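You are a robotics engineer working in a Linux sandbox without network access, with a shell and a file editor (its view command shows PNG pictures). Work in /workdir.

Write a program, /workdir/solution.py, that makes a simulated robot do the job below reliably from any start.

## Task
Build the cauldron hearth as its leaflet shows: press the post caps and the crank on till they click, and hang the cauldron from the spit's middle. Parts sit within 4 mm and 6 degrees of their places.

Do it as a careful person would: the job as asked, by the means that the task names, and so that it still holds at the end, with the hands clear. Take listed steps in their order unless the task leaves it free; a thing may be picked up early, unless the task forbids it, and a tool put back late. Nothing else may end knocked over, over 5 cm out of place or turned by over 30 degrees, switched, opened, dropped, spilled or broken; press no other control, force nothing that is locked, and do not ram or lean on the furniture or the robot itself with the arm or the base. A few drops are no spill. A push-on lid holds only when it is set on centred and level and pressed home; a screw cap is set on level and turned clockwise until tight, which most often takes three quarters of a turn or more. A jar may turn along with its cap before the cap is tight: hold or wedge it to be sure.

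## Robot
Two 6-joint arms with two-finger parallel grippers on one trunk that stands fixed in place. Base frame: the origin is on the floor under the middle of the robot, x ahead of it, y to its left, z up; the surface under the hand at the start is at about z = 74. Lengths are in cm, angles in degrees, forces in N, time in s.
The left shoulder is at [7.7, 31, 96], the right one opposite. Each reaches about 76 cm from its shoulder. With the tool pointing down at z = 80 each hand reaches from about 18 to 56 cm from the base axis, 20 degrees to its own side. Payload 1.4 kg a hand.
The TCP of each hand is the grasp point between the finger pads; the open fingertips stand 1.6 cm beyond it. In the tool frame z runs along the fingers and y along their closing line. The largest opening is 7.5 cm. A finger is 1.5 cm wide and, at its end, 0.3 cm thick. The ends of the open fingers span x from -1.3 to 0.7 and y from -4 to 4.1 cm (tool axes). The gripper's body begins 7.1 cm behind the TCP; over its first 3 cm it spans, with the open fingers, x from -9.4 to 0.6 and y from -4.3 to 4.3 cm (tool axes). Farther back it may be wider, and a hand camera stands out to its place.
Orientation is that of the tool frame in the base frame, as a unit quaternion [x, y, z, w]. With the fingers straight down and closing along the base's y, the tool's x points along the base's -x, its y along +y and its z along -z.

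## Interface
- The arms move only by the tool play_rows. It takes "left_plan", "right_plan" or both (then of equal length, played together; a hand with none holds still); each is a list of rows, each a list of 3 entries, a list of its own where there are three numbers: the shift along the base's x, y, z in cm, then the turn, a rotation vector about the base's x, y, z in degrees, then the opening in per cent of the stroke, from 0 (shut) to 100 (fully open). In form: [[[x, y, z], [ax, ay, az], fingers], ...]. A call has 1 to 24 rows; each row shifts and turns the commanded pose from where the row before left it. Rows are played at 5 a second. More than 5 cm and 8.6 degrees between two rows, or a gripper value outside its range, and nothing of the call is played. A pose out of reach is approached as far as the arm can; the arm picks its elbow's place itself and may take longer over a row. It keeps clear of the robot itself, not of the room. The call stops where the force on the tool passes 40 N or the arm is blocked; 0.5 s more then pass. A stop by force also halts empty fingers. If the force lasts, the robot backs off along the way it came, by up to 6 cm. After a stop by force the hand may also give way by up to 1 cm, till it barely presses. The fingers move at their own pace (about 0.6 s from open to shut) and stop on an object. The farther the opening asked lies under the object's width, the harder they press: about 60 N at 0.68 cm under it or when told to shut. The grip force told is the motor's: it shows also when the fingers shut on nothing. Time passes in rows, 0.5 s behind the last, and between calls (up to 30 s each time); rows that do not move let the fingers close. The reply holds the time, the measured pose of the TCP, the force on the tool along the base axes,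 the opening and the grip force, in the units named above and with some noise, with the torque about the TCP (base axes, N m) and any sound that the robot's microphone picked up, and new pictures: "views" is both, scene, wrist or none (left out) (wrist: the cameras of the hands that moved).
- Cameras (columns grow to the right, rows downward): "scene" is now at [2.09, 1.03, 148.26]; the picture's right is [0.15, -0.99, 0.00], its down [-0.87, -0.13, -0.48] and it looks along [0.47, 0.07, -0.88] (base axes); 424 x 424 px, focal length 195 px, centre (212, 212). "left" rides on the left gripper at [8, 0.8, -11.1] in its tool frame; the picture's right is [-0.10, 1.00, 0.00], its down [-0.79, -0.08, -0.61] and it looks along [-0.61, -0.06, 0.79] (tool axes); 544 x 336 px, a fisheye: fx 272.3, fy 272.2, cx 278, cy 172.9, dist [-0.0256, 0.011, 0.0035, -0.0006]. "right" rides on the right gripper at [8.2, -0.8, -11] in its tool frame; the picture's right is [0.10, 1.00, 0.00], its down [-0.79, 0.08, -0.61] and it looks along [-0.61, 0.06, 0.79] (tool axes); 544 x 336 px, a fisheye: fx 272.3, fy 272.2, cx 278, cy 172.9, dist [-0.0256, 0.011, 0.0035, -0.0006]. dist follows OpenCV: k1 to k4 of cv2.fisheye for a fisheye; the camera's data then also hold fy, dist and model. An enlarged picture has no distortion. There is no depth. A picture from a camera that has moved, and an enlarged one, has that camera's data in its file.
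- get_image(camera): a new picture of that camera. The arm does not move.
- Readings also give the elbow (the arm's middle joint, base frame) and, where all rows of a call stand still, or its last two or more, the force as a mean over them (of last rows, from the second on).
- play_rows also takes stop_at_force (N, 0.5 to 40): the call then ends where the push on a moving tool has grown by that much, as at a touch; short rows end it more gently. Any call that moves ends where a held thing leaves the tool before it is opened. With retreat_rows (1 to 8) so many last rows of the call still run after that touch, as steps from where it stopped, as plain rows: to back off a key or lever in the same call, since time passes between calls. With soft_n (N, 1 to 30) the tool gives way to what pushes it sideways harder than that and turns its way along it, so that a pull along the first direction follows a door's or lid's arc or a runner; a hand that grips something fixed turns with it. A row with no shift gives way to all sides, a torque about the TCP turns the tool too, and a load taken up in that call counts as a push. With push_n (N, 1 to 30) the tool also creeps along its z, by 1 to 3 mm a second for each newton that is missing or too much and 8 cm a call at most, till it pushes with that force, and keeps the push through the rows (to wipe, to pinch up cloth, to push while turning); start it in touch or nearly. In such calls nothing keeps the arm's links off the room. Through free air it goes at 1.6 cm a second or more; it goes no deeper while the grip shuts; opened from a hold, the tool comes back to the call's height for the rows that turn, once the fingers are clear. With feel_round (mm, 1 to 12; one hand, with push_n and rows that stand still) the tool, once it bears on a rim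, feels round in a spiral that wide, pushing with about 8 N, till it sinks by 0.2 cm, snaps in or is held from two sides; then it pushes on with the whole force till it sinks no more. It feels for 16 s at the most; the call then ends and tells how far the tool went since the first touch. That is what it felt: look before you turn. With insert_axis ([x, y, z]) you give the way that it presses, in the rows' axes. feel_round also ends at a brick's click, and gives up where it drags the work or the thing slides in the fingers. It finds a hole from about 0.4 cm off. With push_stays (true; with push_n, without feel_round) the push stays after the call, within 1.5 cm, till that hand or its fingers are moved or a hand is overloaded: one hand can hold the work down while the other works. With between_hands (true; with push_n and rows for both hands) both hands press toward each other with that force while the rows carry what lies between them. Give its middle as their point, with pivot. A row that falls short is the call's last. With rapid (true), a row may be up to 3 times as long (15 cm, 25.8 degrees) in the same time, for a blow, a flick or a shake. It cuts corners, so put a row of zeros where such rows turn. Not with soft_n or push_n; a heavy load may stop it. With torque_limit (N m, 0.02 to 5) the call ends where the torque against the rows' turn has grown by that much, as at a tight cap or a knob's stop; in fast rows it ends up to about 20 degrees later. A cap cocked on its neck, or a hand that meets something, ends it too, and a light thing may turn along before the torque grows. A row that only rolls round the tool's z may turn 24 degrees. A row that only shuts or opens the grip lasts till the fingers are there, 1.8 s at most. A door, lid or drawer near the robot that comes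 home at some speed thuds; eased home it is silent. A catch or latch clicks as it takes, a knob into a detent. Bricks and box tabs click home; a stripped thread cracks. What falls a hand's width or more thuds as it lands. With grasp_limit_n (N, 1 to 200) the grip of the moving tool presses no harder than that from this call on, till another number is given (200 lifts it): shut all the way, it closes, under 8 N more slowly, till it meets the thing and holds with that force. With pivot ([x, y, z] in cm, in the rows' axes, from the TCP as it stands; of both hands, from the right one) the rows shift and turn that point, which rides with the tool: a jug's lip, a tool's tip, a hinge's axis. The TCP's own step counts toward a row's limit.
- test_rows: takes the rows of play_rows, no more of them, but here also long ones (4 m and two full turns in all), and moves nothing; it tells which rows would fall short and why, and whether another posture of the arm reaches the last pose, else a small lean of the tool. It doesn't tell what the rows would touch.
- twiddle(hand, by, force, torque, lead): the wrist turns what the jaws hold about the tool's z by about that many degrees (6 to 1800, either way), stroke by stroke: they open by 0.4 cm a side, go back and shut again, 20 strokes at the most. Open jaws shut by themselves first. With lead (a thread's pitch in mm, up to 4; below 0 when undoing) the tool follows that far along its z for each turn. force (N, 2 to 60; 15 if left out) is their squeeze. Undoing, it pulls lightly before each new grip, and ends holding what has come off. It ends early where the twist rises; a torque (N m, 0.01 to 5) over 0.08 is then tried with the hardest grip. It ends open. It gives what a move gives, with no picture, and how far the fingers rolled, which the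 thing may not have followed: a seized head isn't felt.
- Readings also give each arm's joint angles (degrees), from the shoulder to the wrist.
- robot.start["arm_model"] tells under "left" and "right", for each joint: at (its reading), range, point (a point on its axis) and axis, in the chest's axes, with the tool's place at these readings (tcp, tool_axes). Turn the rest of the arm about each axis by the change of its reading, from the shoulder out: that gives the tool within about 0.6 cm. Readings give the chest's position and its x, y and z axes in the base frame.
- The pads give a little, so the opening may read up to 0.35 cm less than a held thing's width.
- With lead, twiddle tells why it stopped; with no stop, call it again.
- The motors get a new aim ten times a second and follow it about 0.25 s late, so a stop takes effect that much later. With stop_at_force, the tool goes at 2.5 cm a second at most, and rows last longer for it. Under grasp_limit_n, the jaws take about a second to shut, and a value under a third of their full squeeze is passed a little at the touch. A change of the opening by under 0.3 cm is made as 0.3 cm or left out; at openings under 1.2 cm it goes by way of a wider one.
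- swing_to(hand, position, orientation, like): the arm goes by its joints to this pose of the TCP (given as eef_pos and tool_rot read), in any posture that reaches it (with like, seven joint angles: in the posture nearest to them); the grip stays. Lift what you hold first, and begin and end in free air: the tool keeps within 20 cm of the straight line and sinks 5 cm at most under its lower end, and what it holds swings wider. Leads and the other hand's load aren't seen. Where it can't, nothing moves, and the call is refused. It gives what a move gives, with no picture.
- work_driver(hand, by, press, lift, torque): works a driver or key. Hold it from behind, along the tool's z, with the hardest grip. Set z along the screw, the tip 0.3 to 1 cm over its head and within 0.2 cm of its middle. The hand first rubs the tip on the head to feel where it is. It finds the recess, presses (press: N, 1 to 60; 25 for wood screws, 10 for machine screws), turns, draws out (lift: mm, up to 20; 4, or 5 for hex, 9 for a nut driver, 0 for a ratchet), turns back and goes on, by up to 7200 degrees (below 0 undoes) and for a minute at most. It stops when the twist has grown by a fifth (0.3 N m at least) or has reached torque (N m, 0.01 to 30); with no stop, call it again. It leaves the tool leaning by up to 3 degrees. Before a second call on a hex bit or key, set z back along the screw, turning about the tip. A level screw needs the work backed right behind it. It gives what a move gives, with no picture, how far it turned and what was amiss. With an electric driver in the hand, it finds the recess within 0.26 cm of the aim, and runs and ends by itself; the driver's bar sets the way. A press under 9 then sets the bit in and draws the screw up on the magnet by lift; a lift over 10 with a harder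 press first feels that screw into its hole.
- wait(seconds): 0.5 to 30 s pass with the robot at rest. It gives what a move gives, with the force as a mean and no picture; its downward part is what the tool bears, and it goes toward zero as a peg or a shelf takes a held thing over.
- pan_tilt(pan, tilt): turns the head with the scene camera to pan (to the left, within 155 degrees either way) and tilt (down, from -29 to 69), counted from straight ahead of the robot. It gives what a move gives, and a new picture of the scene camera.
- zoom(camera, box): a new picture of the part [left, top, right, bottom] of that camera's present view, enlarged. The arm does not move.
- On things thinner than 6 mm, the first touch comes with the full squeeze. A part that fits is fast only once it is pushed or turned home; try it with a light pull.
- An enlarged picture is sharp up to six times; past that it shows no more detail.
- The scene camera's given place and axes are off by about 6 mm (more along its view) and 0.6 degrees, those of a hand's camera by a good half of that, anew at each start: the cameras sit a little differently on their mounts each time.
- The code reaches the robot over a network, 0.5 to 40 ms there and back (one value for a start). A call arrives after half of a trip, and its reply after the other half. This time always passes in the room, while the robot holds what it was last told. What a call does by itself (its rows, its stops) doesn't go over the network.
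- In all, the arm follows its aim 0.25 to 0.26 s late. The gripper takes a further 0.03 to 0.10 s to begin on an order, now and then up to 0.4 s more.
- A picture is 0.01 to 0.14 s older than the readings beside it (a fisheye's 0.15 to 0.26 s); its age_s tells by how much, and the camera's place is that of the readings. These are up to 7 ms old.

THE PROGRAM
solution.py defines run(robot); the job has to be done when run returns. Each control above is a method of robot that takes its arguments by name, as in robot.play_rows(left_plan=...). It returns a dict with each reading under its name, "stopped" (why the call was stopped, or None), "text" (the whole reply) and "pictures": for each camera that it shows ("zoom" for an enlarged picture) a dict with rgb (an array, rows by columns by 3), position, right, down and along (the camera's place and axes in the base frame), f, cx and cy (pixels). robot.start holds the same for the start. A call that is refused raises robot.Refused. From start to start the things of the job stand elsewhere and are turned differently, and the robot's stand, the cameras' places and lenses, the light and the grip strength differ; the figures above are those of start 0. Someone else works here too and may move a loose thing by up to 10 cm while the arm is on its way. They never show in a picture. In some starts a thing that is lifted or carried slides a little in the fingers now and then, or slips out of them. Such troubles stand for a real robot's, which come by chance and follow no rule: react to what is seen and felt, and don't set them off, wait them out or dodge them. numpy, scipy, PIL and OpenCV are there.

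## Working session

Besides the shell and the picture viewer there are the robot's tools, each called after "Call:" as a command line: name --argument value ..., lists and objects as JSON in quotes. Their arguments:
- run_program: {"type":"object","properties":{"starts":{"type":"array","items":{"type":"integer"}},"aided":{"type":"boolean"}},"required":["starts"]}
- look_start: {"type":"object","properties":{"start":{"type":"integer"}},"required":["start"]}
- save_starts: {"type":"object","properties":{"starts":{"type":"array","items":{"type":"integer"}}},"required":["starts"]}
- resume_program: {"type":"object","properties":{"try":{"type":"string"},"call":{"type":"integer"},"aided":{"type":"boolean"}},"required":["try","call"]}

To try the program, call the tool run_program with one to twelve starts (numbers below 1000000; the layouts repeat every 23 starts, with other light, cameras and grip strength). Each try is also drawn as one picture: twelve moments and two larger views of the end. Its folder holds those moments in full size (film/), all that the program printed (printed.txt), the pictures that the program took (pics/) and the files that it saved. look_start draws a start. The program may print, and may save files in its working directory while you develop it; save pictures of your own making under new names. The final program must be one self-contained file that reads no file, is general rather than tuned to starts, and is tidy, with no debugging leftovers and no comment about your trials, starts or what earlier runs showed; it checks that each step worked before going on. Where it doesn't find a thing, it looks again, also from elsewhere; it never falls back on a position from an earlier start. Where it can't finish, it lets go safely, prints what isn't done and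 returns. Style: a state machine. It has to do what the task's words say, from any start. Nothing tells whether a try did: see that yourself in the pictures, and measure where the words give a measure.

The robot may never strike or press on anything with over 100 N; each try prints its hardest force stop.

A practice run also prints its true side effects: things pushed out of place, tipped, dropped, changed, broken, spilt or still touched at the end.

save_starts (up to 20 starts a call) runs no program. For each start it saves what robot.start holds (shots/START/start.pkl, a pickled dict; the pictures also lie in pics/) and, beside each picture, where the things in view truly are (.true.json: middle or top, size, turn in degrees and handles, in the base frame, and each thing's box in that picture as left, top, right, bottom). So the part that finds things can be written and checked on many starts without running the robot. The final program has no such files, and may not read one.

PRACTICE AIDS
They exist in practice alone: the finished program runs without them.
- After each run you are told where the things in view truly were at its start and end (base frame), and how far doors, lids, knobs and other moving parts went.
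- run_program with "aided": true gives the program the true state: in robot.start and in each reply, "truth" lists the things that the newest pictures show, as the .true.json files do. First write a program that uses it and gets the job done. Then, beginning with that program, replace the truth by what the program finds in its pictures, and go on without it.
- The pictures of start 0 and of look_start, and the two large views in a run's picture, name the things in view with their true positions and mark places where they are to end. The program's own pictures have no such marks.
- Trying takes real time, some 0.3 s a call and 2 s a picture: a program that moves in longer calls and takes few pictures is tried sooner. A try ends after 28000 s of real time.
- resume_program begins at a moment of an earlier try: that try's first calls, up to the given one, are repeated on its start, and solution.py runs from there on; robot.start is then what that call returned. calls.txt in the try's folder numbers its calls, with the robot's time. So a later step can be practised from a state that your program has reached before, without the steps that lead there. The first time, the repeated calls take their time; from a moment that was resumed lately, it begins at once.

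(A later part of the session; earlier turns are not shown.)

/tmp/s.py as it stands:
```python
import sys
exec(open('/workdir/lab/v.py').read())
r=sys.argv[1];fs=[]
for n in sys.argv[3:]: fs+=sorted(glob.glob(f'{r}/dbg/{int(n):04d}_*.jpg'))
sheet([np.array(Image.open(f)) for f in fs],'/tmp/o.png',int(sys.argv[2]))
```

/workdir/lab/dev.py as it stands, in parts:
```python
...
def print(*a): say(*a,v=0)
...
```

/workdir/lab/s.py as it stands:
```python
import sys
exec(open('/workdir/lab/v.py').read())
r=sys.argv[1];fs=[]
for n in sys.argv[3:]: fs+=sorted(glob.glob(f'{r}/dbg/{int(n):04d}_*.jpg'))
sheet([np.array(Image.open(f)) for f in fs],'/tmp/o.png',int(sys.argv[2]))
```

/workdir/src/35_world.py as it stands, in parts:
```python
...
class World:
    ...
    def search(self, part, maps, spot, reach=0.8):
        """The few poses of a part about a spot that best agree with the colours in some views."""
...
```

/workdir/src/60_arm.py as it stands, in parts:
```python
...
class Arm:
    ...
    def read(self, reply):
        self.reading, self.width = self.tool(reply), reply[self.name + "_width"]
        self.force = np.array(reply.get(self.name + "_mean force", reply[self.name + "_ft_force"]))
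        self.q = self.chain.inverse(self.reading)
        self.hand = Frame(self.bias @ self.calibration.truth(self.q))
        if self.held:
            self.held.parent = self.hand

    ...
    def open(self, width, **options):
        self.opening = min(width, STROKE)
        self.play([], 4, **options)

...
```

Call:
run_program --starts '[16,39,36,37,38,40]' --aided true

```text
start 16: the program ran to its end; ended at 1639 s after 943 calls; force stops 0; side effects: none; picture: runs/043_start16/film.png
truly, at the start (base frame, cm): flame light middle [38.3, 15.6, 76.8], turned 180.0 degrees; fire ring middle [46.2, 36.6, 74.7], turned 179.0 degrees; forked post middle [56.1, 27.0, 83.0], turned -90.0 degrees; forked post middle [56.1, 21.2, 83.0], turned 0.0 degrees; spit bar middle [44.8, -33.0, 76.5], turned -90.0 degrees; big spit gear middle [55.3, -26.9, 77.4], turned 180.0 degrees; hook cauldron middle [41.6, 21.5, 79.9], turned 92.0 degrees; fire log middle [34.5, 6.5, 75.6], turned 177.0 degrees; fire log middle [34.5, -3.0, 75.6], turned 177.0 degrees; fire log middle [34.5, -12.5, 75.6], turned 177.0 degrees; little pumpkin middle [41.3, -22.4, 77.2], turned 66.0 degrees; little toadstool middle [38.1, -28.5, 77.4], turned -10.0 degrees; post cap middle [32.7, 34.5, 75.1], turned -2.0 degrees; post cap middle [58.9, -3.2, 76.0], turned -25.0 degrees; spit crank middle [47.2, -24.0, 75.7], turned 0.0 degrees; cauldron hearth board middle [45.3, -3.0, 75.4], turned -90.0 degrees
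truly, at the end (base frame, cm): flame light middle [51.1, -2.8, 78.4], turned 116.0 degrees; fire ring middle [51.0, -2.9, 77.8], turned -150.0 degrees; forked post middle [51.1, -10.4, 83.6], turned -90.0 degrees; forked post middle [51.1, 4.6, 83.6], turned -91.0 degrees; spit bar middle [51.1, -3.2, 90.1], turned 0.0 degrees; big spit gear middle [51.1, -11.9, 90.0], turned 180.0 degrees; little spit gear middle [61.0, -18.4, 75.0], turned -12.0 degrees; hook cauldron middle [51.2, -2.9, 85.9], turned -90.0 degrees; fire log middle [44.6, 3.5, 77.8], turned 45.0 degrees; fire log middle [43.2, 3.5, 77.8], turned 19.0 degrees; fire log middle [43.9, 3.6, 78.9], turned 89.0 degrees; little pumpkin middle [43.9, -11.9, 77.8], turned 83.0 degrees; little toadstool middle [43.5, -5.9, 78.0], turned 76.0 degrees; post cap middle [51.1, -10.4, 91.9], turned -90.0 degrees; post cap middle [51.1, 4.6, 91.9], turned 89.0 degrees; spit crank middle [51.2, -15.2, 88.7], turned 1.0 degrees
589 setback: the big gear has slipped from the fingers
943 the hearth is built

start 39: the program ran to its end; ended at 1368 s after 778 calls; force stops 0; side effects: none; picture: runs/043_start39/film.png
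truly, at the start (base frame, cm): flame light middle [38.3, 15.6, 76.8], turned 180.0 degrees; fire ring middle [46.2, 36.6, 74.7], turned 179.0 degrees; forked post middle [56.1, 27.0, 83.0], turned -90.0 degrees; forked post middle [56.1, 21.2, 83.0], turned 0.0 degrees; spit bar middle [44.8, -33.0, 76.5], turned -90.0 degrees; big spit gear middle [55.3, -26.9, 77.4], turned 180.0 degrees; hook cauldron middle [41.6, 21.5, 79.9], turned 92.0 degrees; fire log middle [34.5, 6.5, 75.6], turned 177.0 degrees; fire log middle [34.5, -3.0, 75.6], turned 177.0 degrees; fire log middle [34.5, -12.5, 75.6], turned 177.0 degrees; little pumpkin middle [41.3, -22.4, 77.2], turned 66.0 degrees; little toadstool middle [38.1, -28.5, 77.4], turned -10.0 degrees; post cap middle [32.7, 34.5, 75.1], turned -2.0 degrees; post cap middle [58.9, -3.2, 76.0], turned -25.0 degrees; spit crank middle [47.2, -24.0, 75.7], turned 0.0 degrees; cauldron hearth board middle [45.3, -3.0, 75.4], turned -90.0 degrees
truly, at the end (base frame, cm): flame light middle [51.0, -3.0, 78.4], turned 118.0 degrees; fire ring middle [51.0, -3.0, 77.8], turned -135.0 degrees; forked post middle [51.1, -10.5, 83.6], turned -90.0 degrees; forked post middle [51.1, 4.5, 83.6], turned -90.0 degrees; spit bar middle [51.2, -3.3, 90.1], turned 0.0 degrees; big spit gear middle [51.2, -12.0, 90.0], turned -180.0 degrees; little spit gear middle [51.1, -12.9, 90.0], turned -180.0 degrees; hook cauldron middle [51.2, -3.0, 85.9], turned -90.0 degrees; fire log middle [44.6, 3.4, 77.8], turned 33.0 degrees; fire log middle [43.2, 3.6, 77.8], turned 5.0 degrees; fire log middle [43.9, 3.6, 78.9], turned 84.0 degrees; little pumpkin middle [43.9, -12.0, 77.8], turned 39.0 degrees; little toadstool middle [43.5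, -6.0, 78.0], turned 90.0 degrees; post cap middle [51.1, -10.5, 91.9], turned -90.0 degrees; post cap middle [51.1, 4.5, 91.9], turned 89.0 degrees; spit crank middle [51.2, -15.3, 88.7], turned 148.0 degrees
778 the hearth is built

start 36: the program ran to its end; ended at 1639 s after 980 calls; force stops 1, the hardest at 40 N; side effects: none; picture: runs/043_start36/film.png
truly, at the start (base frame, cm): flame light middle [41.6, 29.0, 76.8], turned 129.0 degrees; fire ring middle [49.3, 54.2, 74.7], turned -13.0 degrees; forked post middle [61.1, 42.0, 83.0], turned -90.0 degrees; forked post middle [61.1, 36.2, 83.0], turned 0.0 degrees; spit bar middle [49.8, -18.0, 76.5], turned -90.0 degrees; big spit gear middle [60.3, -11.9, 77.4], turned 180.0 degrees; little spit gear middle [60.3, -6.4, 76.6], turned 180.0 degrees; hook cauldron middle [55.4, 31.3, 79.9], turned -13.0 degrees; fire log middle [39.5, 21.5, 75.6], turned 177.0 degrees; fire log middle [39.5, 12.0, 75.6], turned 177.0 degrees; fire log middle [39.5, 2.5, 75.6], turned 177.0 degrees; little pumpkin middle [42.9, -13.7, 77.2], turned -171.0 degrees; little toadstool middle [34.6, 8.7, 76.5], turned 151.0 degrees; post cap middle [34.1, 42.4, 75.6], turned 89.0 degrees; post cap middle [64.8, 38.6, 76.0], turned -178.0 degrees; spit crank middle [52.2, -9.0, 75.7], turned 0.0 degrees
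truly, at the end (base frame, cm): flame light middle [56.0, 12.1, 78.4], turned 176.0 degrees; fire ring middle [56.0, 12.2, 77.8], turned -90.0 degrees; forked post middle [56.1, 4.6, 83.6], turned -90.0 degrees; forked post middle [56.0, 19.6, 83.6], turned -90.0 degrees; spit bar middle [56.1, 11.8, 90.1], turned 1.0 degrees; big spit gear middle [56.1, 3.1, 90.0], turned -179.0 degrees; little spit gear middle [56.1, 2.2, 90.0], turned -179.0 degrees; hook cauldron middle [56.0, 12.2, 85.9], turned -90.0 degrees; fire log middle [49.6, 18.7, 77.8], turned 114.0 degrees; fire log middle [48.1, 18.4, 77.8], turned 0.0 degrees; fire log middle [48.9, 18.5, 78.9], turned 177.0 degrees; little pumpkin middle [48.9, 3.1, 77.8], turned -97.0 degrees; little toadstool middle [48.5, 9.1, 78.0], turned 105.0 degrees; post cap middle [56.1, 4.6, 91.9], turned 90.0 degrees; post cap middle [56.0, 19.6, 91.9], turned -90.0 degrees; spit crank middle [56.2, -0.3, 88.7], turned 1.0 degrees
648 setback: the little gear isn't where it was
651 setback: stopped in row 5 (right hand): the force on the tool passed its limit at 40 N (the readings are from after the stop); the commanded pose is now the measured one
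980 the hearth is built

start 37: the program ran to its end; ended at 1314 s after 795 calls; force stops 0; side effects: none; picture: runs/043_start37/film.png
truly, at the start (base frame, cm): flame light middle [45.1, 22.8, 76.8], turned 126.0 degrees; fire ring middle [41.2, 47.2, 74.7], turned 80.0 degrees; forked post middle [61.1, 37.0, 83.0], turned -90.0 degrees; forked post middle [61.1, 31.2, 83.0], turned 0.0 degrees; spit bar middle [49.8, -23.0, 76.5], turned -90.0 degrees; big spit gear middle [60.3, -16.9, 77.4], turned 180.0 degrees; little spit gear middle [60.3, -11.4, 76.6], turned 180.0 degrees; hook cauldron middle [60.3, 25.0, 79.9], turned -70.0 degrees; fire log middle [39.5, 16.5, 75.6], turned 177.0 degrees; fire log middle [39.5, 7.0, 75.6], turned 177.0 degrees; fire log middle [39.5, -2.5, 75.6], turned 177.0 degrees; little pumpkin middle [51.1, -8.6, 77.2], turned 166.0 degrees; little toadstool middle [45.7, -14.9, 77.4], turned -115.0 degrees; post cap middle [65.8, 45.9, 75.1], turned 27.0 degrees; post cap middle [45.7, 31.3, 76.0], turned 29.0 degrees; spit crank middle [52.2, -14.0, 75.7], turned 0.0 degrees
truly, at the end (base frame, cm): flame light middle [56.1, 7.0, 78.4], turned 125.0 degrees; fire ring middle [56.1, 6.9, 77.8], turned -46.0 degrees; forked post middle [56.1, -0.5, 83.6], turned -90.0 degrees; forked post middle [56.1, 14.5, 83.6], turned -90.0 degrees; spit bar middle [56.1, 6.7, 90.1], turned 180.0 degrees; big spit gear middle [56.1, -2.0, 90.0], turned 180.0 degrees; little spit gear middle [56.1, -2.8, 90.0], turned 180.0 degrees; hook cauldron middle [56.2, 7.0, 85.9], turned -90.0 degrees; fire log middle [49.6, 13.4, 77.8], turned 162.0 degrees; fire log middle [48.1, 13.5, 77.8], turned 36.0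 degrees; fire log middle [48.9, 13.5, 78.9], turned 91.0 degrees; little pumpkin middle [48.9, -2.0, 77.8], turned 158.0 degrees; little toadstool middle [48.5, 4.1, 78.0], turned -106.0 degrees; post cap middle [56.1, -0.5, 91.9], turned 90.0 degrees; post cap middle [56.1, 14.5, 91.9], turned 90.0 degrees; spit crank middle [56.1, -5.3, 88.7], turned 3.0 degrees
795 the hearth is built

start 38: the program ran to its end; ended at 1592 s after 903 calls; force stops 0; side effects: none; picture: runs/043_start38/film.png
truly, at the start (base frame, cm): flame light middle [39.2, 29.9, 76.8], turned -166.0 degrees; fire ring middle [44.4, 43.0, 75.6], turned 83.0 degrees; forked post middle [61.1, 42.0, 83.0], turned -90.0 degrees; forked post middle [61.1, 36.2, 83.0], turned 0.0 degrees; spit bar middle [49.8, -18.0, 76.5], turned -90.0 degrees; big spit gear middle [60.3, -11.9, 77.4], turned 180.0 degrees; little spit gear middle [60.3, -6.4, 76.6], turned 180.0 degrees; hook cauldron middle [55.1, 29.7, 79.9], turned 43.0 degrees; fire log middle [39.5, 21.5, 75.6], turned 178.0 degrees; fire log middle [39.5, 12.0, 75.6], turned 178.0 degrees; fire log middle [39.5, 2.5, 75.6], turned 178.0 degrees; little pumpkin middle [44.0, -6.5, 77.2], turned -123.0 degrees; little toadstool middle [37.8, -11.5, 77.4], turned -177.0 degrees; post cap middle [61.1, 48.1, 74.8], turned -102.0 degrees; post cap middle [44.4, 29.5, 76.0], turned -108.0 degrees; spit crank middle [52.2, -9.0, 75.7], turned 0.0 degrees
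truly, at the end (base frame, cm): flame light middle [56.0, 12.0, 78.4], turned -171.0 degrees; fire ring middle [56.1, 11.9, 77.8], turned 120.0 degrees; forked post middle [56.0, 4.5, 83.6], turned -90.0 degrees; forked post middle [56.0, 19.6, 83.6], turned -90.0 degrees; spit bar middle [56.0, 11.7, 90.1], turned 0.0 degrees; big spit gear middle [56.0, 3.0, 90.0], turned 180.0 degrees; little spit gear middle [56.0, 2.1, 90.0], turned 180.0 degrees; hook cauldron middle [56.0, 12.2, 85.9], turned -90.0 degrees; fire log middle [49.6, 18.7, 77.8], turned 38.0 degrees; fire log middle [48.1, 18.5, 77.8], turned 17.0 degrees; fire log middle [48.8, 18.4, 78.9], turned 87.0 degrees; little pumpkin middle [48.8, 3.0, 77.8], turned -113.0 degrees; little toadstool middle [48.4, 9.1, 78.0], turned -148.0 degrees; post cap middle [56.0, 4.5, 91.9], turned -91.0 degrees; post cap middle [56.0, 19.5, 91.9], turned -90.0 degrees; spit crank middle [55.9, -0.3, 88.7], turned 178.0 degrees
336 setback: the fingers missed the little gear
579 setback: the cap hasn't clicked
685 setback: the fingers missed the little gear
903 the hearth is built

start 40: the program ran to its end; ended at 1365 s after 793 calls; force stops 0; side effects: none; picture: runs/043_start40/film.png
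truly, at the start (base frame, cm): flame light middle [54.6, 2.7, 76.8], turned -29.0 degrees; fire ring middle [43.4, 27.4, 75.2], turned 138.0 degrees; forked post middle [51.1, 22.0, 83.0], turned -90.0 degrees; forked post middle [51.1, 16.2, 83.0], turned 0.0 degrees; spit bar middle [39.8, -38.0, 76.5], turned -90.0 degrees; big spit gear middle [50.3, -31.9, 77.4], turned 180.0 degrees; little spit gear middle [50.3, -26.4, 76.6], turned 180.0 degrees; hook cauldron middle [50.3, 10.0, 79.9], turned -70.0 degrees; fire log middle [29.5, 1.5, 75.6], turned 178.0 degrees; fire log middle [29.5, -8.0, 75.6], turned 178.0 degrees; fire log middle [29.5, -17.5, 75.6], turned 178.0 degrees; little pumpkin middle [24.7, -20.9, 76.3], turned -64.0 degrees; little toadstool middle [35.0, -26.6, 77.4], turned -22.0 degrees; post cap middle [54.0, 29.5, 75.1], turned 70.0 degrees; post cap middle [24.5, 3.6, 75.8], turned -132.0 degrees; spit crank middle [42.2, -29.0, 75.7], turned 0.0 degrees
truly, at the end (base frame, cm): flame light middle [46.1, -8.0, 78.4], turned -59.0 degrees; fire ring middle [46.2, -8.0, 77.8], turned -179.0 degrees; forked post middle [46.1, -15.5, 83.6], turned -90.0 degrees; forked post middle [46.1, -0.5, 83.6], turned -90.0 degrees; spit bar middle [46.1, -8.4, 90.1], turned 0.0 degrees; big spit gear middle [46.1, -17.1, 90.0], turned 180.0 degrees; little spit gear middle [46.1, -17.9, 90.0], turned 180.0 degrees; hook cauldron middle [46.2, -7.9, 85.9], turned -90.0 degrees; fire log middle [39.6, -1.5, 77.8], turned 113.0 degrees; fire log middle [38.1, -1.5, 77.8], turned 0.0 degrees; fire log middle [38.9, -1.6, 78.9], turned 177.0 degrees; little pumpkin middle [38.9, -17.0, 77.8], turned -158.0 degrees; little toadstool middle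 [38.5, -11.0, 78.0], turned -47.0 degrees; post cap middle [46.1, -15.5, 91.9], turned 90.0 degrees; post cap middle [46.1, -0.5, 91.9], turned -91.0 degrees; spit crank middle [46.2, -20.4, 88.7], turned 1.0 degrees
479 setback: the cap hasn't clicked
793 the hearth is built
```

```bash
cd /workdir; awk '$1>=570' runs/043_start16/full.txt | grep -v "   at\|  other\|guess\|^[0-9]* at \|^[0-9]* other" | cut -c1-140 | awk '$1<=735 || $1>=915'
```

```text
573 - press 15s
576 - release 3s
577 see cap [0.88 0.91 0.99] h 0.15 p 0.10 0.3 e [0.03 -0.05 0.08] tilt 0.3/0 ray -0.5%
577 miss [0.06 0.05 0.57]
577 placed cap miss [0.06 0.05 0.57] true off [-0. 0. -0.] 680s
577 - choose 0s
577 plan big gear right w 5.03 pad [0. 0. 0.] z [0. 0. -1.] off 4.50
580 see big gear [0. 0.89] h 0.05 p 0.05 0.2 e [-0.01 0.01 -0. ] tilt 90.5/90 ray -0.0%
582 see big gear [0. 0.88] h 0.05 p 0.02 0.0 e [-0.01 0.02 -0.02] tilt 90.5/90 ray 0.1%
589 > stopped in row 8 (right hand): the held thing left the tool; the commanded pose is now the measured one
589 setback: the big gear has slipped from the fingers
596 see post [0.95 0.98] h 0.11 p 0.01 0.5 e [-0.03 0.03 0.02] tilt 0.3/0 ray -0.2%
599 see post [0.95 0.97] h 0.16 p 0.03 0.3 e [-0.01 -0.04 0.02] tilt 0.3/0 ray -0.1%
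599 - recover 8s
610 inspect big gear True [0.82 0.87] [56.2 -27.4 77.5] e [-0.04 -0.08 -0.03] tilt 90.3/90 ray -0.1%
610 - choose 12s
610 plan big gear right w 5.03 pad [0. 0. 0.] z [0. -0. -1.] off 4.50
613 see big gear [0. 0.88] h 0.01 p 0.01 0.1 e [0.04 -0.2 0.02] tilt 90.4/90 ray -0.6%
615 see big gear [0. 0.89] h 0.04 p 0.02 0.1 e [0.03 -0.19 0.02] tilt 90.4/90 ray -0.7%
620 - pick 17s
621 see big gear [0.94 0.85] h 0.10 p 0.01 0.1 e [0.07 -0. 0.08] tilt 90.6/90 ray -0.5%
622 - carry 3s
624 see big gear [0.91 0.86 0.95] h 0.05 p 0.02 0.0 e [0.08 -0.05 0.06] tilt 90.2/90 ray -0.5%
626 see big gear [0.9 0.87 0.94] h 0.05 p 0.01 0.0 e [-0.01 -0.08 0.04] tilt 89.9/90 ray -0.5%
629 see big gear [0.88 0.86 0.96] h 0.02 p 0.01 0.0 e [0.03 -0.08 -0.04] tilt 90.0/90 ray -0.1%
636 - insert 10s
640 - push 6s
643 - release 2s
644 see big gear [0.93 0.9 0.72] h 0.08 p 0.09 0.1 e [0.06 0. 0.07] tilt 90.0/90 ray -0.3%
644 miss [-0.12 0.06 0.23]
644 placed big gear miss [-0.12 0.06 0.23] true off [-0. 0.1 -0.1] 757s
644 - choose 0s
644 plan little gear right w 3.43 pad [-0.3 0. 0.5] z [0. 0.2 -1.] off 4.50
648 see little gear [0. 0.93] h 0.01 p 0.01 0.1 e [-0.01 -0.17 -0.02] tilt 90.4/90 ray 0.4%
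650 see little gear [0. 0.92] h 0.17 p 0.08 0.2 e [-0.01 -0.09 -0.03] tilt 90.4/90 ray 0.4%
655 - pick 16s
656 see little gear [0. 0.91] h 0.06 p 0.04 0.2 e [-0.03 -0.13 0.04] tilt 90.3/90 ray 0.1%
659 - carry 18s
660 see little gear [0. 0.94 0.85 0.97] h 0.11 p 0.02 0.1 e [-0.04 -0.27 0.02] tilt 90.0/90 ray -1.1%
662 see little gear [0. 0.94 0.97 0.82] h 0.06 p 0.01 0.1 e [-0.12 -0.08 0.01] tilt 89.8/90 ray -1.0%
664 see little gear [0. 0.94 0.86 0.8] h 0.07 p 0.01 0.0 e [-0.13 -0.2 0.02] tilt 89.9/90 ray -1.3%
678 see little gear [0. 0.94 0.93 0.63] h 0.29 p 0.01 0.1 e [-0.1 -0.18 -0.1] tilt 88.7/91 ray -0.9%
680 see little gear [0. 0.95 0.94 0.77] h 0.12 p 0.01 0.0 e [-0.18 -0.13 -0.08] tilt 90.3/90 ray -1.3%
683 see little gear [0. 0.94 0.93 0.83] h 0.15 p 0.00 0.1 e [-0.12 0.03 0.01] tilt 89.6/90 ray -0.7%
695 see little gear [0. 0.94 0.93 0.75] h 0.15 p 0.01 0.0 e [-0.23 -0.21 -0.04] tilt 90.5/89 ray -1.9%
697 see little gear [0. 0.95 0.96 0.75] h 0.06 p 0.00 0.0 e [-0.27 -0.18 -0.02] tilt 90.0/90 ray -2.1%
703 see little gear [0. 0.94 0.94 0.81] h 0.05 p 0.01 0.0 e [-0.32 -0.09 -0.05] tilt 89.8/90 ray -2.1%
717 see little gear [0. 0.94 0.96 0.72] h 0.13 p 0.00 0.1 e [-0.21 -0.2 -0.09] tilt 89.8/90 ray -1.7%
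719 see little gear [0. 0.95 0.96 0.79] h 0.24 p 0.00 0.1 e [-0.2 -0.24 0.09] tilt 90.0/90 ray -2.0%
721 see little gear [0. 0.94 0.91 0.89] h 0.11 p 0.00 0.0 e [-0.12 -0.16 0.02] tilt 89.9/90 ray -1.2%
733 see little gear [0. 0.94 0.63 0.53] h 0.23 p 0.01 0.1 e [-0.02 -0.32 -0.15] tilt 89.9/90 ray -0.7%
735 see little gear [0. 0.94 0.96 0.65] h 0.19 p 0.00 0.1 e [-0.09 -0.27 0.04] tilt 89.9/90 ray -1.3%
916 see flame [0.91 0.95] h 0.11 p 0.14 0.3 e [-0.03 -0.14 0.04] tilt 0.7/0 ray -0.3%
918 see ring [0.89 0.76] h 0.07 p 0.10 0.1 e [0. -0.07 0. ] tilt 0.2/0 ray -0.1%
922 see log [0.87 0.51 0.93 0.94] h 0.18 p 0.12 0.2 e [-0.15 -0.02 0.09] tilt 90.4/90 ray -0.2%
927 see toadstool [0.85 0.95] h 0.18 p 0.11 0.5 e [-0.04 -0. -0.04] tilt 0.1/0 ray 0.2%
929 see pumpkin [0.92 0.95] h 0.14 p 0.15 0.1 e [-0.02 -0.12 0.09] tilt 1.3/0 ray -0.7%
931 see cap [0.98 0.94 0.99] h 0.10 p 0.11 0.2 e [0.09 -0.04 -0.06] tilt 0.8/0 ray 0.2%
933 see cap [0.78 0.9 0.99] h 0.11 p 0.12 0.4 e [0.04 -0.06 -0.01] tilt 1.0/0 ray 0.0%
935 see big gear [0.91 0.93 0.99] h 0.07 p 0.09 0.0 e [0.03 -0.13 0.03] tilt 89.9/90 ray -0.4%
937 see little gear [0.86 0.59 0.97] h 0.12 p 0.15 0.2
939 see crank [0.91 0.94 0. ] h 0.07 p 0.08 0.1 e [-0.02 -0.06 -0.08] tilt 89.8/90 ray 0.0%
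941 see cauldron [0.91 0.83 0.91] h 0.11 p 0.14 0.2 e [-0.01 -0.1 -0.03] tilt 0.4/0 ray -0.0%
941 - review 31s
943 the hearth is built
943 - finish 2s
943 end 1110s
```

```bash
cd /workdir; awk '$1>=660 && $1<=682' runs/043_start16/full.txt | cut -c1-110; echo ...; awk '$1>=735 && $1<=800' runs/043_start16/full.txt | cut -c1-130 | head -70; python3 lab/s.py runs/043_start16 4 664 678 735 937 939
```

```text
660 see little gear [0. 0.94 0.85 0.97] h 0.11 p 0.02 0.1 e [-0.04 -0.27 0.02] tilt 90.0/90 ray -1.1%
661 at [0.14 -3.28 -0.01] [-0. 0. 0.5] F [-0.9 -0.8 0.1] w 3.38
662 see little gear [0. 0.94 0.97 0.82] h 0.06 p 0.01 0.1 e [-0.12 -0.08 0.01] tilt 89.8/90 ray -1.0%
663 at [0.05 -2.76 0.01] [0.1 0. 0.] F [-0.9 -1.3 0.3] w 3.38
664 see little gear [0. 0.94 0.86 0.8] h 0.07 p 0.01 0.0 e [-0.13 -0.2 0.02] tilt 89.9/90 ray -1.3%
665 at [-0.01 -2.52 0.05] [-0.1 -0. -0.4] F [-0.8 -1.2 0.5] w 3.38
666 at [0.1 -2.42 0.03] [0.1 -0. -0.2] F [0.3 -0.1 -0.4] w 3.38
667 at [0.09 -2.41 0.03] [0.1 -0. -0.2] F [0.5 -0.2 -1.] w 3.38
668 at [-0.01 -2.32 0.07] [0.2 0. 0.1] F [0.2 -0.5 -0.1] w 3.38
669 at [-0.27 -1.04 0.17] [-0.6 -0. -1.6] F [-1.4 -2.8 0.5] w 3.38
670 at [-0.26 -0.96 0.16] [-0.4 -0. -1.6] F [-0.7 -2.4 0.7] w 3.38
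671 at [-0.17 -0.94 0.14] [-0.3 -0. -1.4] F [-0.7 -2.2 0.8] w 3.38
672 at [-0.29 -0.93 0.07] [-0.5 -0. -1.5] F [-0.8 -3.1 0.1] w 3.38
673 at [-0.28 -0.93 0.11] [-0.4 -0. -1.5] F [-0.7 -2.5 0.5] w 3.38
674 at [-0.29 -0.92 0.09] [-0.3 -0. -1.4] F [-0.4 -2.8 0.1] w 3.38
675 at [-0.32 -0.9 0.11] [-0.4 -0. -1.5] F [-0.9 -2.3 0.5] w 3.38
676 at [-0.48 -1.2 0.1] [-0.7 -0. -2.1] F [0.5 -0.5 -0.5] w 3.38
677 at [-0.65 -1.94 0.07] [-1. -0. -1.6] F [0.1 0.3 -0.6] w 3.38
678 see little gear [0. 0.94 0.93 0.63] h 0.29 p 0.01 0.1 e [-0.1 -0.18 -0.1] tilt 88.7/91 ray -0.9%
679 at [0.05 -3.09 -0.1] [0.2 -0. -0.1] F [0.6 0.6 -0.7] w 3.38
680 see little gear [0. 0.95 0.94 0.77] h 0.12 p 0.01 0.0 e [-0.18 -0.13 -0.08] tilt 90.3/90 ray -1.3%
681 at [-0.02 -2.77 -0.13] [-0.4 -0. 0.1] F [-0.7 -0.6 0.4] w 3.38
682 at [-0.04 -2.64 0.01] [-0.1 0. 0.3] F [0.7 -0.1 -1.5] w 3.38
...
735 see little gear [0. 0.94 0.96 0.65] h 0.19 p 0.00 0.1 e [-0.09 -0.27 0.04] tilt 89.9/90 ray -1.3%
736 at [0.2 -2.8 -0.13] [-0. 0. 0.1] F [-0.8 -0.7 0.3] w 3.38
737 at [0.2 -2.8 -0.13] [-0. 0. 0.1] F [-0.3 -0.6 0.5] w 3.38
738 at [0.33 -2.65 -0.09] [-0.1 -0. -0.4] F [-0.7 -0.7 0.2] w 3.38
739 at [0.31 -2.58 -0. ] [-0.1 -0. -0.1] F [0.8 0.3 -1.5] w 3.38
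740 see little gear [0. 0.95 0.94 0.78] h 0.10 p 0.02 0.0 e [-0.28 0.04 -0.03] tilt 89.9/90 ray -1.6%
741 at [0.32 -2.36 0.04] [0.1 -0. -0.2] F [0.1 0.1 -1.5] w 3.38
742 at [0.27 -2.34 0.02] [-0.1 -0. 0.1] F [0.2 0.4 0.1] w 3.38
743 at [0.22 -2.33 -0.1] [0.1 0. 0.1] F [-0.4 -0.2 0.3] w 3.38
744 at [0.21 -2.35 -0.22] [0.1 0. -0.] F [-0.5 -0.2 -0.8] w 3.38
745 at [0.31 -2.4 0.02] [-0.1 -0. -0.] F [-0.7 -0.2 -0.4] w 3.38
746 at [0.23 -1.06 -0.03] [-0.4 -0. -1.3] F [-1. -2.2 0.2] w 3.38
747 at [0.17 -0.87 -0.07] [0.2 -0. -1.2] F [-0.8 -1.8 0.4] w 3.38
748 at [0.08 -0.74 -0.06] [0.3 -0. -1.1] F [-0.7 -2.2 -0.3] w 3.38
749 at [0.15 -0.68 -0.02] [0. -0. -0.9] F [-1. -1.9 0.3] w 3.38
750 at [0.17 -0.68 -0.06] [0.3 -0. -1.] F [-1.2 -1.9 0.] w 3.38
751 at [0.2 -0.63 -0.01] [0. -0. -0.8] F [-0.6 -1.2 -0.1] w 3.38
752 at [0.25 -0.6 -0.03] [0.1 -0. -0.7] F [-1. -2. 0.1] w 3.38
752 - insert 115s
753 at [0.11 -0.51 -0.01] [0. -0. -0.9] F [-0.4 -1.7 -0.1] w 3.38
754 at [-0.09 -0.27 -0.01] [0.2 -0. -1.1] F [-0.8 -2.8 0.3] w 3.38
755 at [-0.02 -0.62 0.04] [-0.1 -0. -1.4] F [-1. -0.9 -0.4] w 3.38
755 - push 4s
756 at [-0.04 -0.83 0.01] [-0.4 -0. -2.1] F [-1.6 -0.8 0.5] w 3.38
757 > heard: thud
758 - release 3s
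759 see little gear [0. 0.35 0.96] h 0.21 p 0.23 0.9
762 see little gear [0.9 0.5 0.91] h 0.11 p 0.11 0.8
762 miss [-0.16 0.13 1.97]
762 placed little gear miss [-0.16 0.13 1.97] true off 917s
762 - choose 0s
762 plan crank right w 1.60 pad [2.8 -0.3 -3.] z [0. 0.5 -0.9] off 3.00
766 see crank [0. 0.9] h 0.07 p 0.16 1.7 e [-0.12 -0.2 -0.03] tilt 90.6/90 ray 0.1%
768 see crank [0. 0.88] h 0.13 p 0.12 0.2 e [-0.13 -0.09 -0.05] tilt 90.7/90 ray 0.3%
773 - pick 12s
774 see crank [0. 0.91] h 0.05 p 0.08 0.6 e [-0.13 -0.14 0.09] tilt 91.3/90 ray -0.5%
775 - carry 2s
778 see spit [0.81 0.85] h 0.14 p 0.04 0.2 e [0.03 -0.08 0.01] tilt 89.9/90 ray 0.3%
780 see spit [0.82 0.85] h 0.07 p 0.02 0.1 e [0.03 -0.09 0.01] tilt 89.9/90 ray 0.3%
785 - steady 8s
787 see crank [0.9 0.89 0.98 0.49 0.39] h 0.14 p 0.01 0.8 e [0.01 -0.14 -0.03] tilt 89.4/91 ray 0.2%
788 at [-0.08 -2.38 -0.21] [-0. 0.4 0.] F [2.6 -0.3 -0.2] w 1.47
790 see crank [0.88 0.92 0.97 0.59 0.36] h 0.10 p 0.02 0.8 e [0.08 -0.07 -0.04] tilt 90.8/90 ray 0.3%
791 at [0.06 -1.76 0.24] [-0.2 -0.1 -0.] F [-1.7 0.2 -0.8] w 1.47
792 at [0.06 -1.87 0.16] [-0.2 -0. -0.1] F [1.5 -0.4 0.] w 1.47
793 at [-0.11 -1.88 -0.22] [-0.2 0.4 -0.1] F [0.6 0.1 -0.1] w 1.47
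794 at [0.13 -1.87 0.11] [-0.2 -0.2 -0.1] F [-1.4 0. -0.3] w 1.47
795 at [0.02 -1.8 0.15] [0.4 -0.2 0.1] F [-0.1 0.2 -0.2] w 1.47
796 at [-0.13 -1.84 -0.04] [0.2 0.2 0.3] F [0.5 0.2 -0.] w 1.47
797 at [-0.05 -1.83 -0.04] [0.2 0.3 -0.] F [1.1 -0.3 0.4] w 1.47
799 see crank [0.88 0.92 0.88 0.66 0.36] h 0.10 p 0.02 0.3 e [0.03 -0.09 -0.03] tilt 89.9/91 ray 0.2%
800 at [-0.03 -1.69 0. ] [0. 0.3 0.1] F [0.7 -0.4 -0.3] w 1.47
```

View /tmp/o.png

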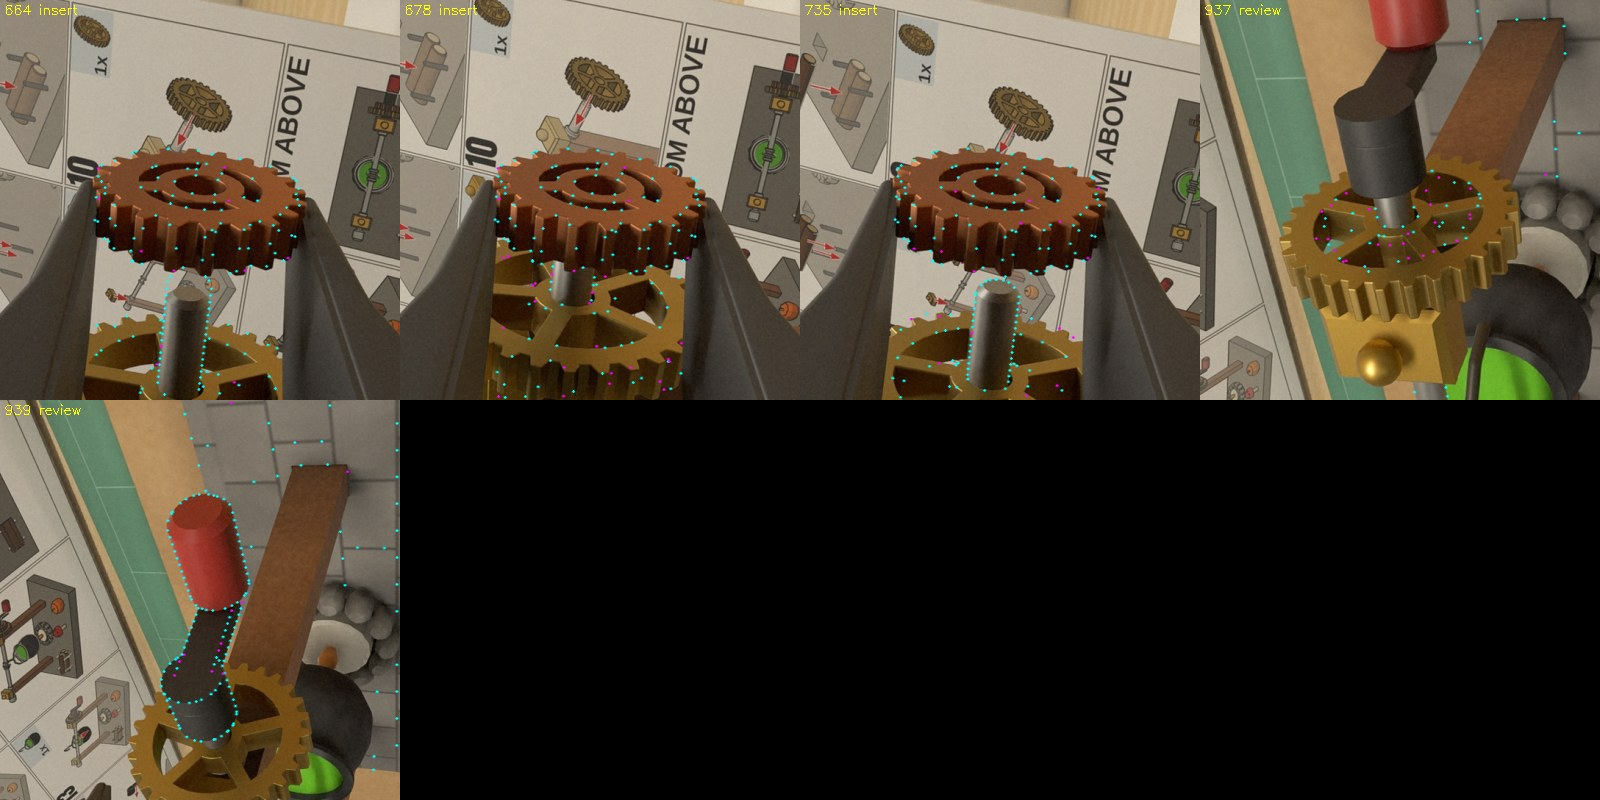

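```bash
cd /workdir; cat > /tmp/g.py <<'EOF'
import glob,re,numpy as np
for f in sorted(glob.glob('/workdir/runs/0[34][0-9]_start*/full.txt')):
    if f.split('/')[-2][:3]<'035': continue
    L=open(f).read().split('\n');cur=None;out=[]
    for i,l in enumerate(L):
        m=re.match(r'\d+ plan (.*) (left|right) w',l)
        if m: cur=m.group(1) if 'gear' in m.group(1) else None;at=[];sees=0;st='';e=None;z=re.search(r' z (\[.*?\])',l).group(1)
        if not cur: continue
        if ' - carry' in l: st='ins';sees=0;at=[]
        if st=='ins' and ' see ' in l:
            sees+=1
            if sees==3:
                m=re.search(r' e \[(.*?)\]',l);e=m and m.group(1)
        m=re.match(r'\d+ at \[(.*?)\].*F \[(.*?)\]',l)
        if m and st: at.append((st,-float(m.group(1).split()[1])))
        if ' - insert' in l: st='push'
        if (' - push' in l or 'setback' in l) and st:
            p=[a for s,a in at if s=='push'];q=[a for s,a in at if s=='ins']
            out.append('%s n%d ins %.2f min %s e %s'%(cur[0],sees//3,q[-1] if q else 9,'%.2f'%min(p) if p else '-',e));st=''
    if out: print(f.split('/')[-2][:3]+f.split('/')[-2][9:].rjust(4),' | '.join(out))
EOF
python3 /tmp/g.py
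```

```text
036 101 b n1 ins 0.65 min -1.08 e 0.08 0.04 -0.04 | l n2 ins 0.22 min -0.92 e 0.11 0.06 0.01
036 102 b n1 ins 0.90 min -1.19 e 0.11 0.01 -0.02 | l n3 ins 0.15 min -0.96 e 0.15 0.08 0.03
036 103 b n1 ins 1.13 min -1.10 e 0.01 0.02 0.08 | l n1 ins 0.18 min -1.06 e -0.02 0.08 0.08
036  98 b n1 ins 1.03 min -1.25 e 0. -0.06 -0.01 | l n1 ins 0.25 min -0.84 e -0.01 -0.01 0. 
036  99 b n1 ins 1.08 min -1.24 e 0.05 -0.01 -0.  | l n1 ins 0.15 min -0.82 e 0.08 0. 0.06
037 100 b n1 ins 0.86 min -1.02 e 0.12 -0.02 0.  | l n3 ins 0.26 min -1.00 e 0.05 0.07 0.13
037 103 b n1 ins 0.85 min -1.12 e 0.03 0.02 0.08 | l n1 ins 0.04 min -1.01 e 0.01 0.01 0.08
037 115 b n1 ins 0.87 min -1.15 e 0.12 0. 0.07 | l n1 ins 0.12 min -1.07 e 0.09 0.02 0.04
037 116 b n1 ins 0.82 min -0.99 e -0.03 0.02 0.09 | l n1 ins 0.13 min -0.41 e -0.02 -0.06 0.05
037 117 b n1 ins 0.78 min -1.31 e 0.07 0. 0.02 | l n1 ins 0.15 min -0.98 e 0.23 0.04 0.03
037 118 b n1 ins 0.92 min -1.06 e -0.04 0.01 -0.02 | l n1 ins 0.19 min -1.01 e -0.03 -0.07 0.07
037 119 b n1 ins 0.94 min -1.30 e 0.03 -0. 0.  | l n1 ins 0.17 min -1.00 e -0.05 -0.08 0.12
038 102 b n1 ins 0.87 min -1.12 e 0.11 0.04 0.08 | l n1 ins 0.20 min -1.02 e 0.06 0.03 0.02
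038 120 b n1 ins 0.70 min -1.20 e 0.12 0.06 0.03 | l n1 ins 0.03 min -1.01 e 0.19 0.12 -0.04
038 121 b n1 ins 0.85 min -1.15 e 0.08 -0.03 0.06 | l n1 ins -0.02 min -1.08 e -0.03 -0.02 0.13
038 123 b n1 ins 0.97 min -1.22 e -0.02 -0.02 0.08 | l n1 ins 0.18 min -0.99 e -0.05 0.05 0.08
038 124 b n1 ins 0.86 min -1.39 e 0.01 0.01 0.  | l n2 ins 0.12 min -0.96 e 0.45 -0.14 -0. 
038 125 b n1 ins 0.82 min -1.15 e 0.02 0.01 -0.  | l n1 ins 0.35 min -0.91 e 0.02 -0.09 0.04
038 126 b n1 ins 0.89 min -1.25 e 0.16 0.07 0.06 | l n1 ins 0.20 min -1.02 e 0.16 0.14 0.1
040 138 b n1 ins 0.86 min -1.16 e 0.06 -0.02 0.09 | l n1 ins 0.16 min -1.06 e 0.07 0.12 0.09
040 139 b n1 ins 0.91 min -1.12 e 0.06 -0.01 0.03 | l n1 ins 0.24 min -0.95 e -0.05 0.04 0.08
040 140 b n1 ins 0.87 min -1.11 e 0.05 0.05 0.05 | l n2 ins 0.27 min -0.96 e 0.1 0.09 0.02
040 141 b n1 ins 0.90 min -1.17 e -0.1 -0.04 -0.  | l n1 ins 0.21 min -1.02 e -0.2 -0.06 0.08
040 142 b n1 ins 0.96 min -1.18 e 0.14 0.01 -0.03 | l n1 ins 0.23 min -0.98 e 0.11 0.05 0.05
040 143 b n1 ins 0.89 min -1.16 e 0.04 -0. 0.05 | l n6 ins 2.52 min - e 0.07 -0.01 -0.02 | l n1 ins 0.18 min -0.97 e 0.1 0.01 0.09
040 144 b n1 ins 0.87 min -1.07 e -0.21 -0.02 0.03 | l n1 ins 0.13 min -1.05 e -0.28 -0.07 0.03
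040 145 b n1 ins 1.01 min -1.15 e -0.04 -0.05 0.1 | l n1 ins 0.08 min -1.04 e -0.14 -0.08 0.09
040 146 b n1 ins 0.97 min -1.07 e -0.01 -0.03 0.08 | l n1 ins 0.10 min -0.97 e 0.01 0.07 0.09
040 147 b n1 ins 0.80 min -1.18 e 0.1 -0. 0.11 | l n1 ins 0.02 min -1.12 e 0.01 -0.03 0.12
043  16 b n1 ins 0.73 min -1.34 e 0.03 -0.08 -0.04 | l n5 ins 0.60 min 0.27 e -0.13 -0.2 0.02
043  36 b n1 ins 0.69 min -1.19 e -0.09 -0.04 0.12 | l n5 ins 0.21 min -0.87 e 0.47 -0.07 -0.02
043  37 b n1 ins 0.71 min -1.24 e 0.05 -0.02 0.07 | l n1 ins 0.00 min -1.02 e 0.2 0.02 0.02
043  38 b n1 ins 0.86 min -1.17 e -0.1 -0.02 0.04 | l n1 ins 0.28 min -0.95 e 0.04 -0.04 0.06
043  39 b n1 ins 0.95 min -1.09 e 0.02 -0.09 0.01 | l n1 ins 0.14 min -1.00 e 0.03 0.06 0.15
043  40 b n1 ins 0.94 min -1.08 e -0.12 -0.05 0.07 | l n1 ins 0.07 min -0.98 e -0.09 -0.07 0.02
```

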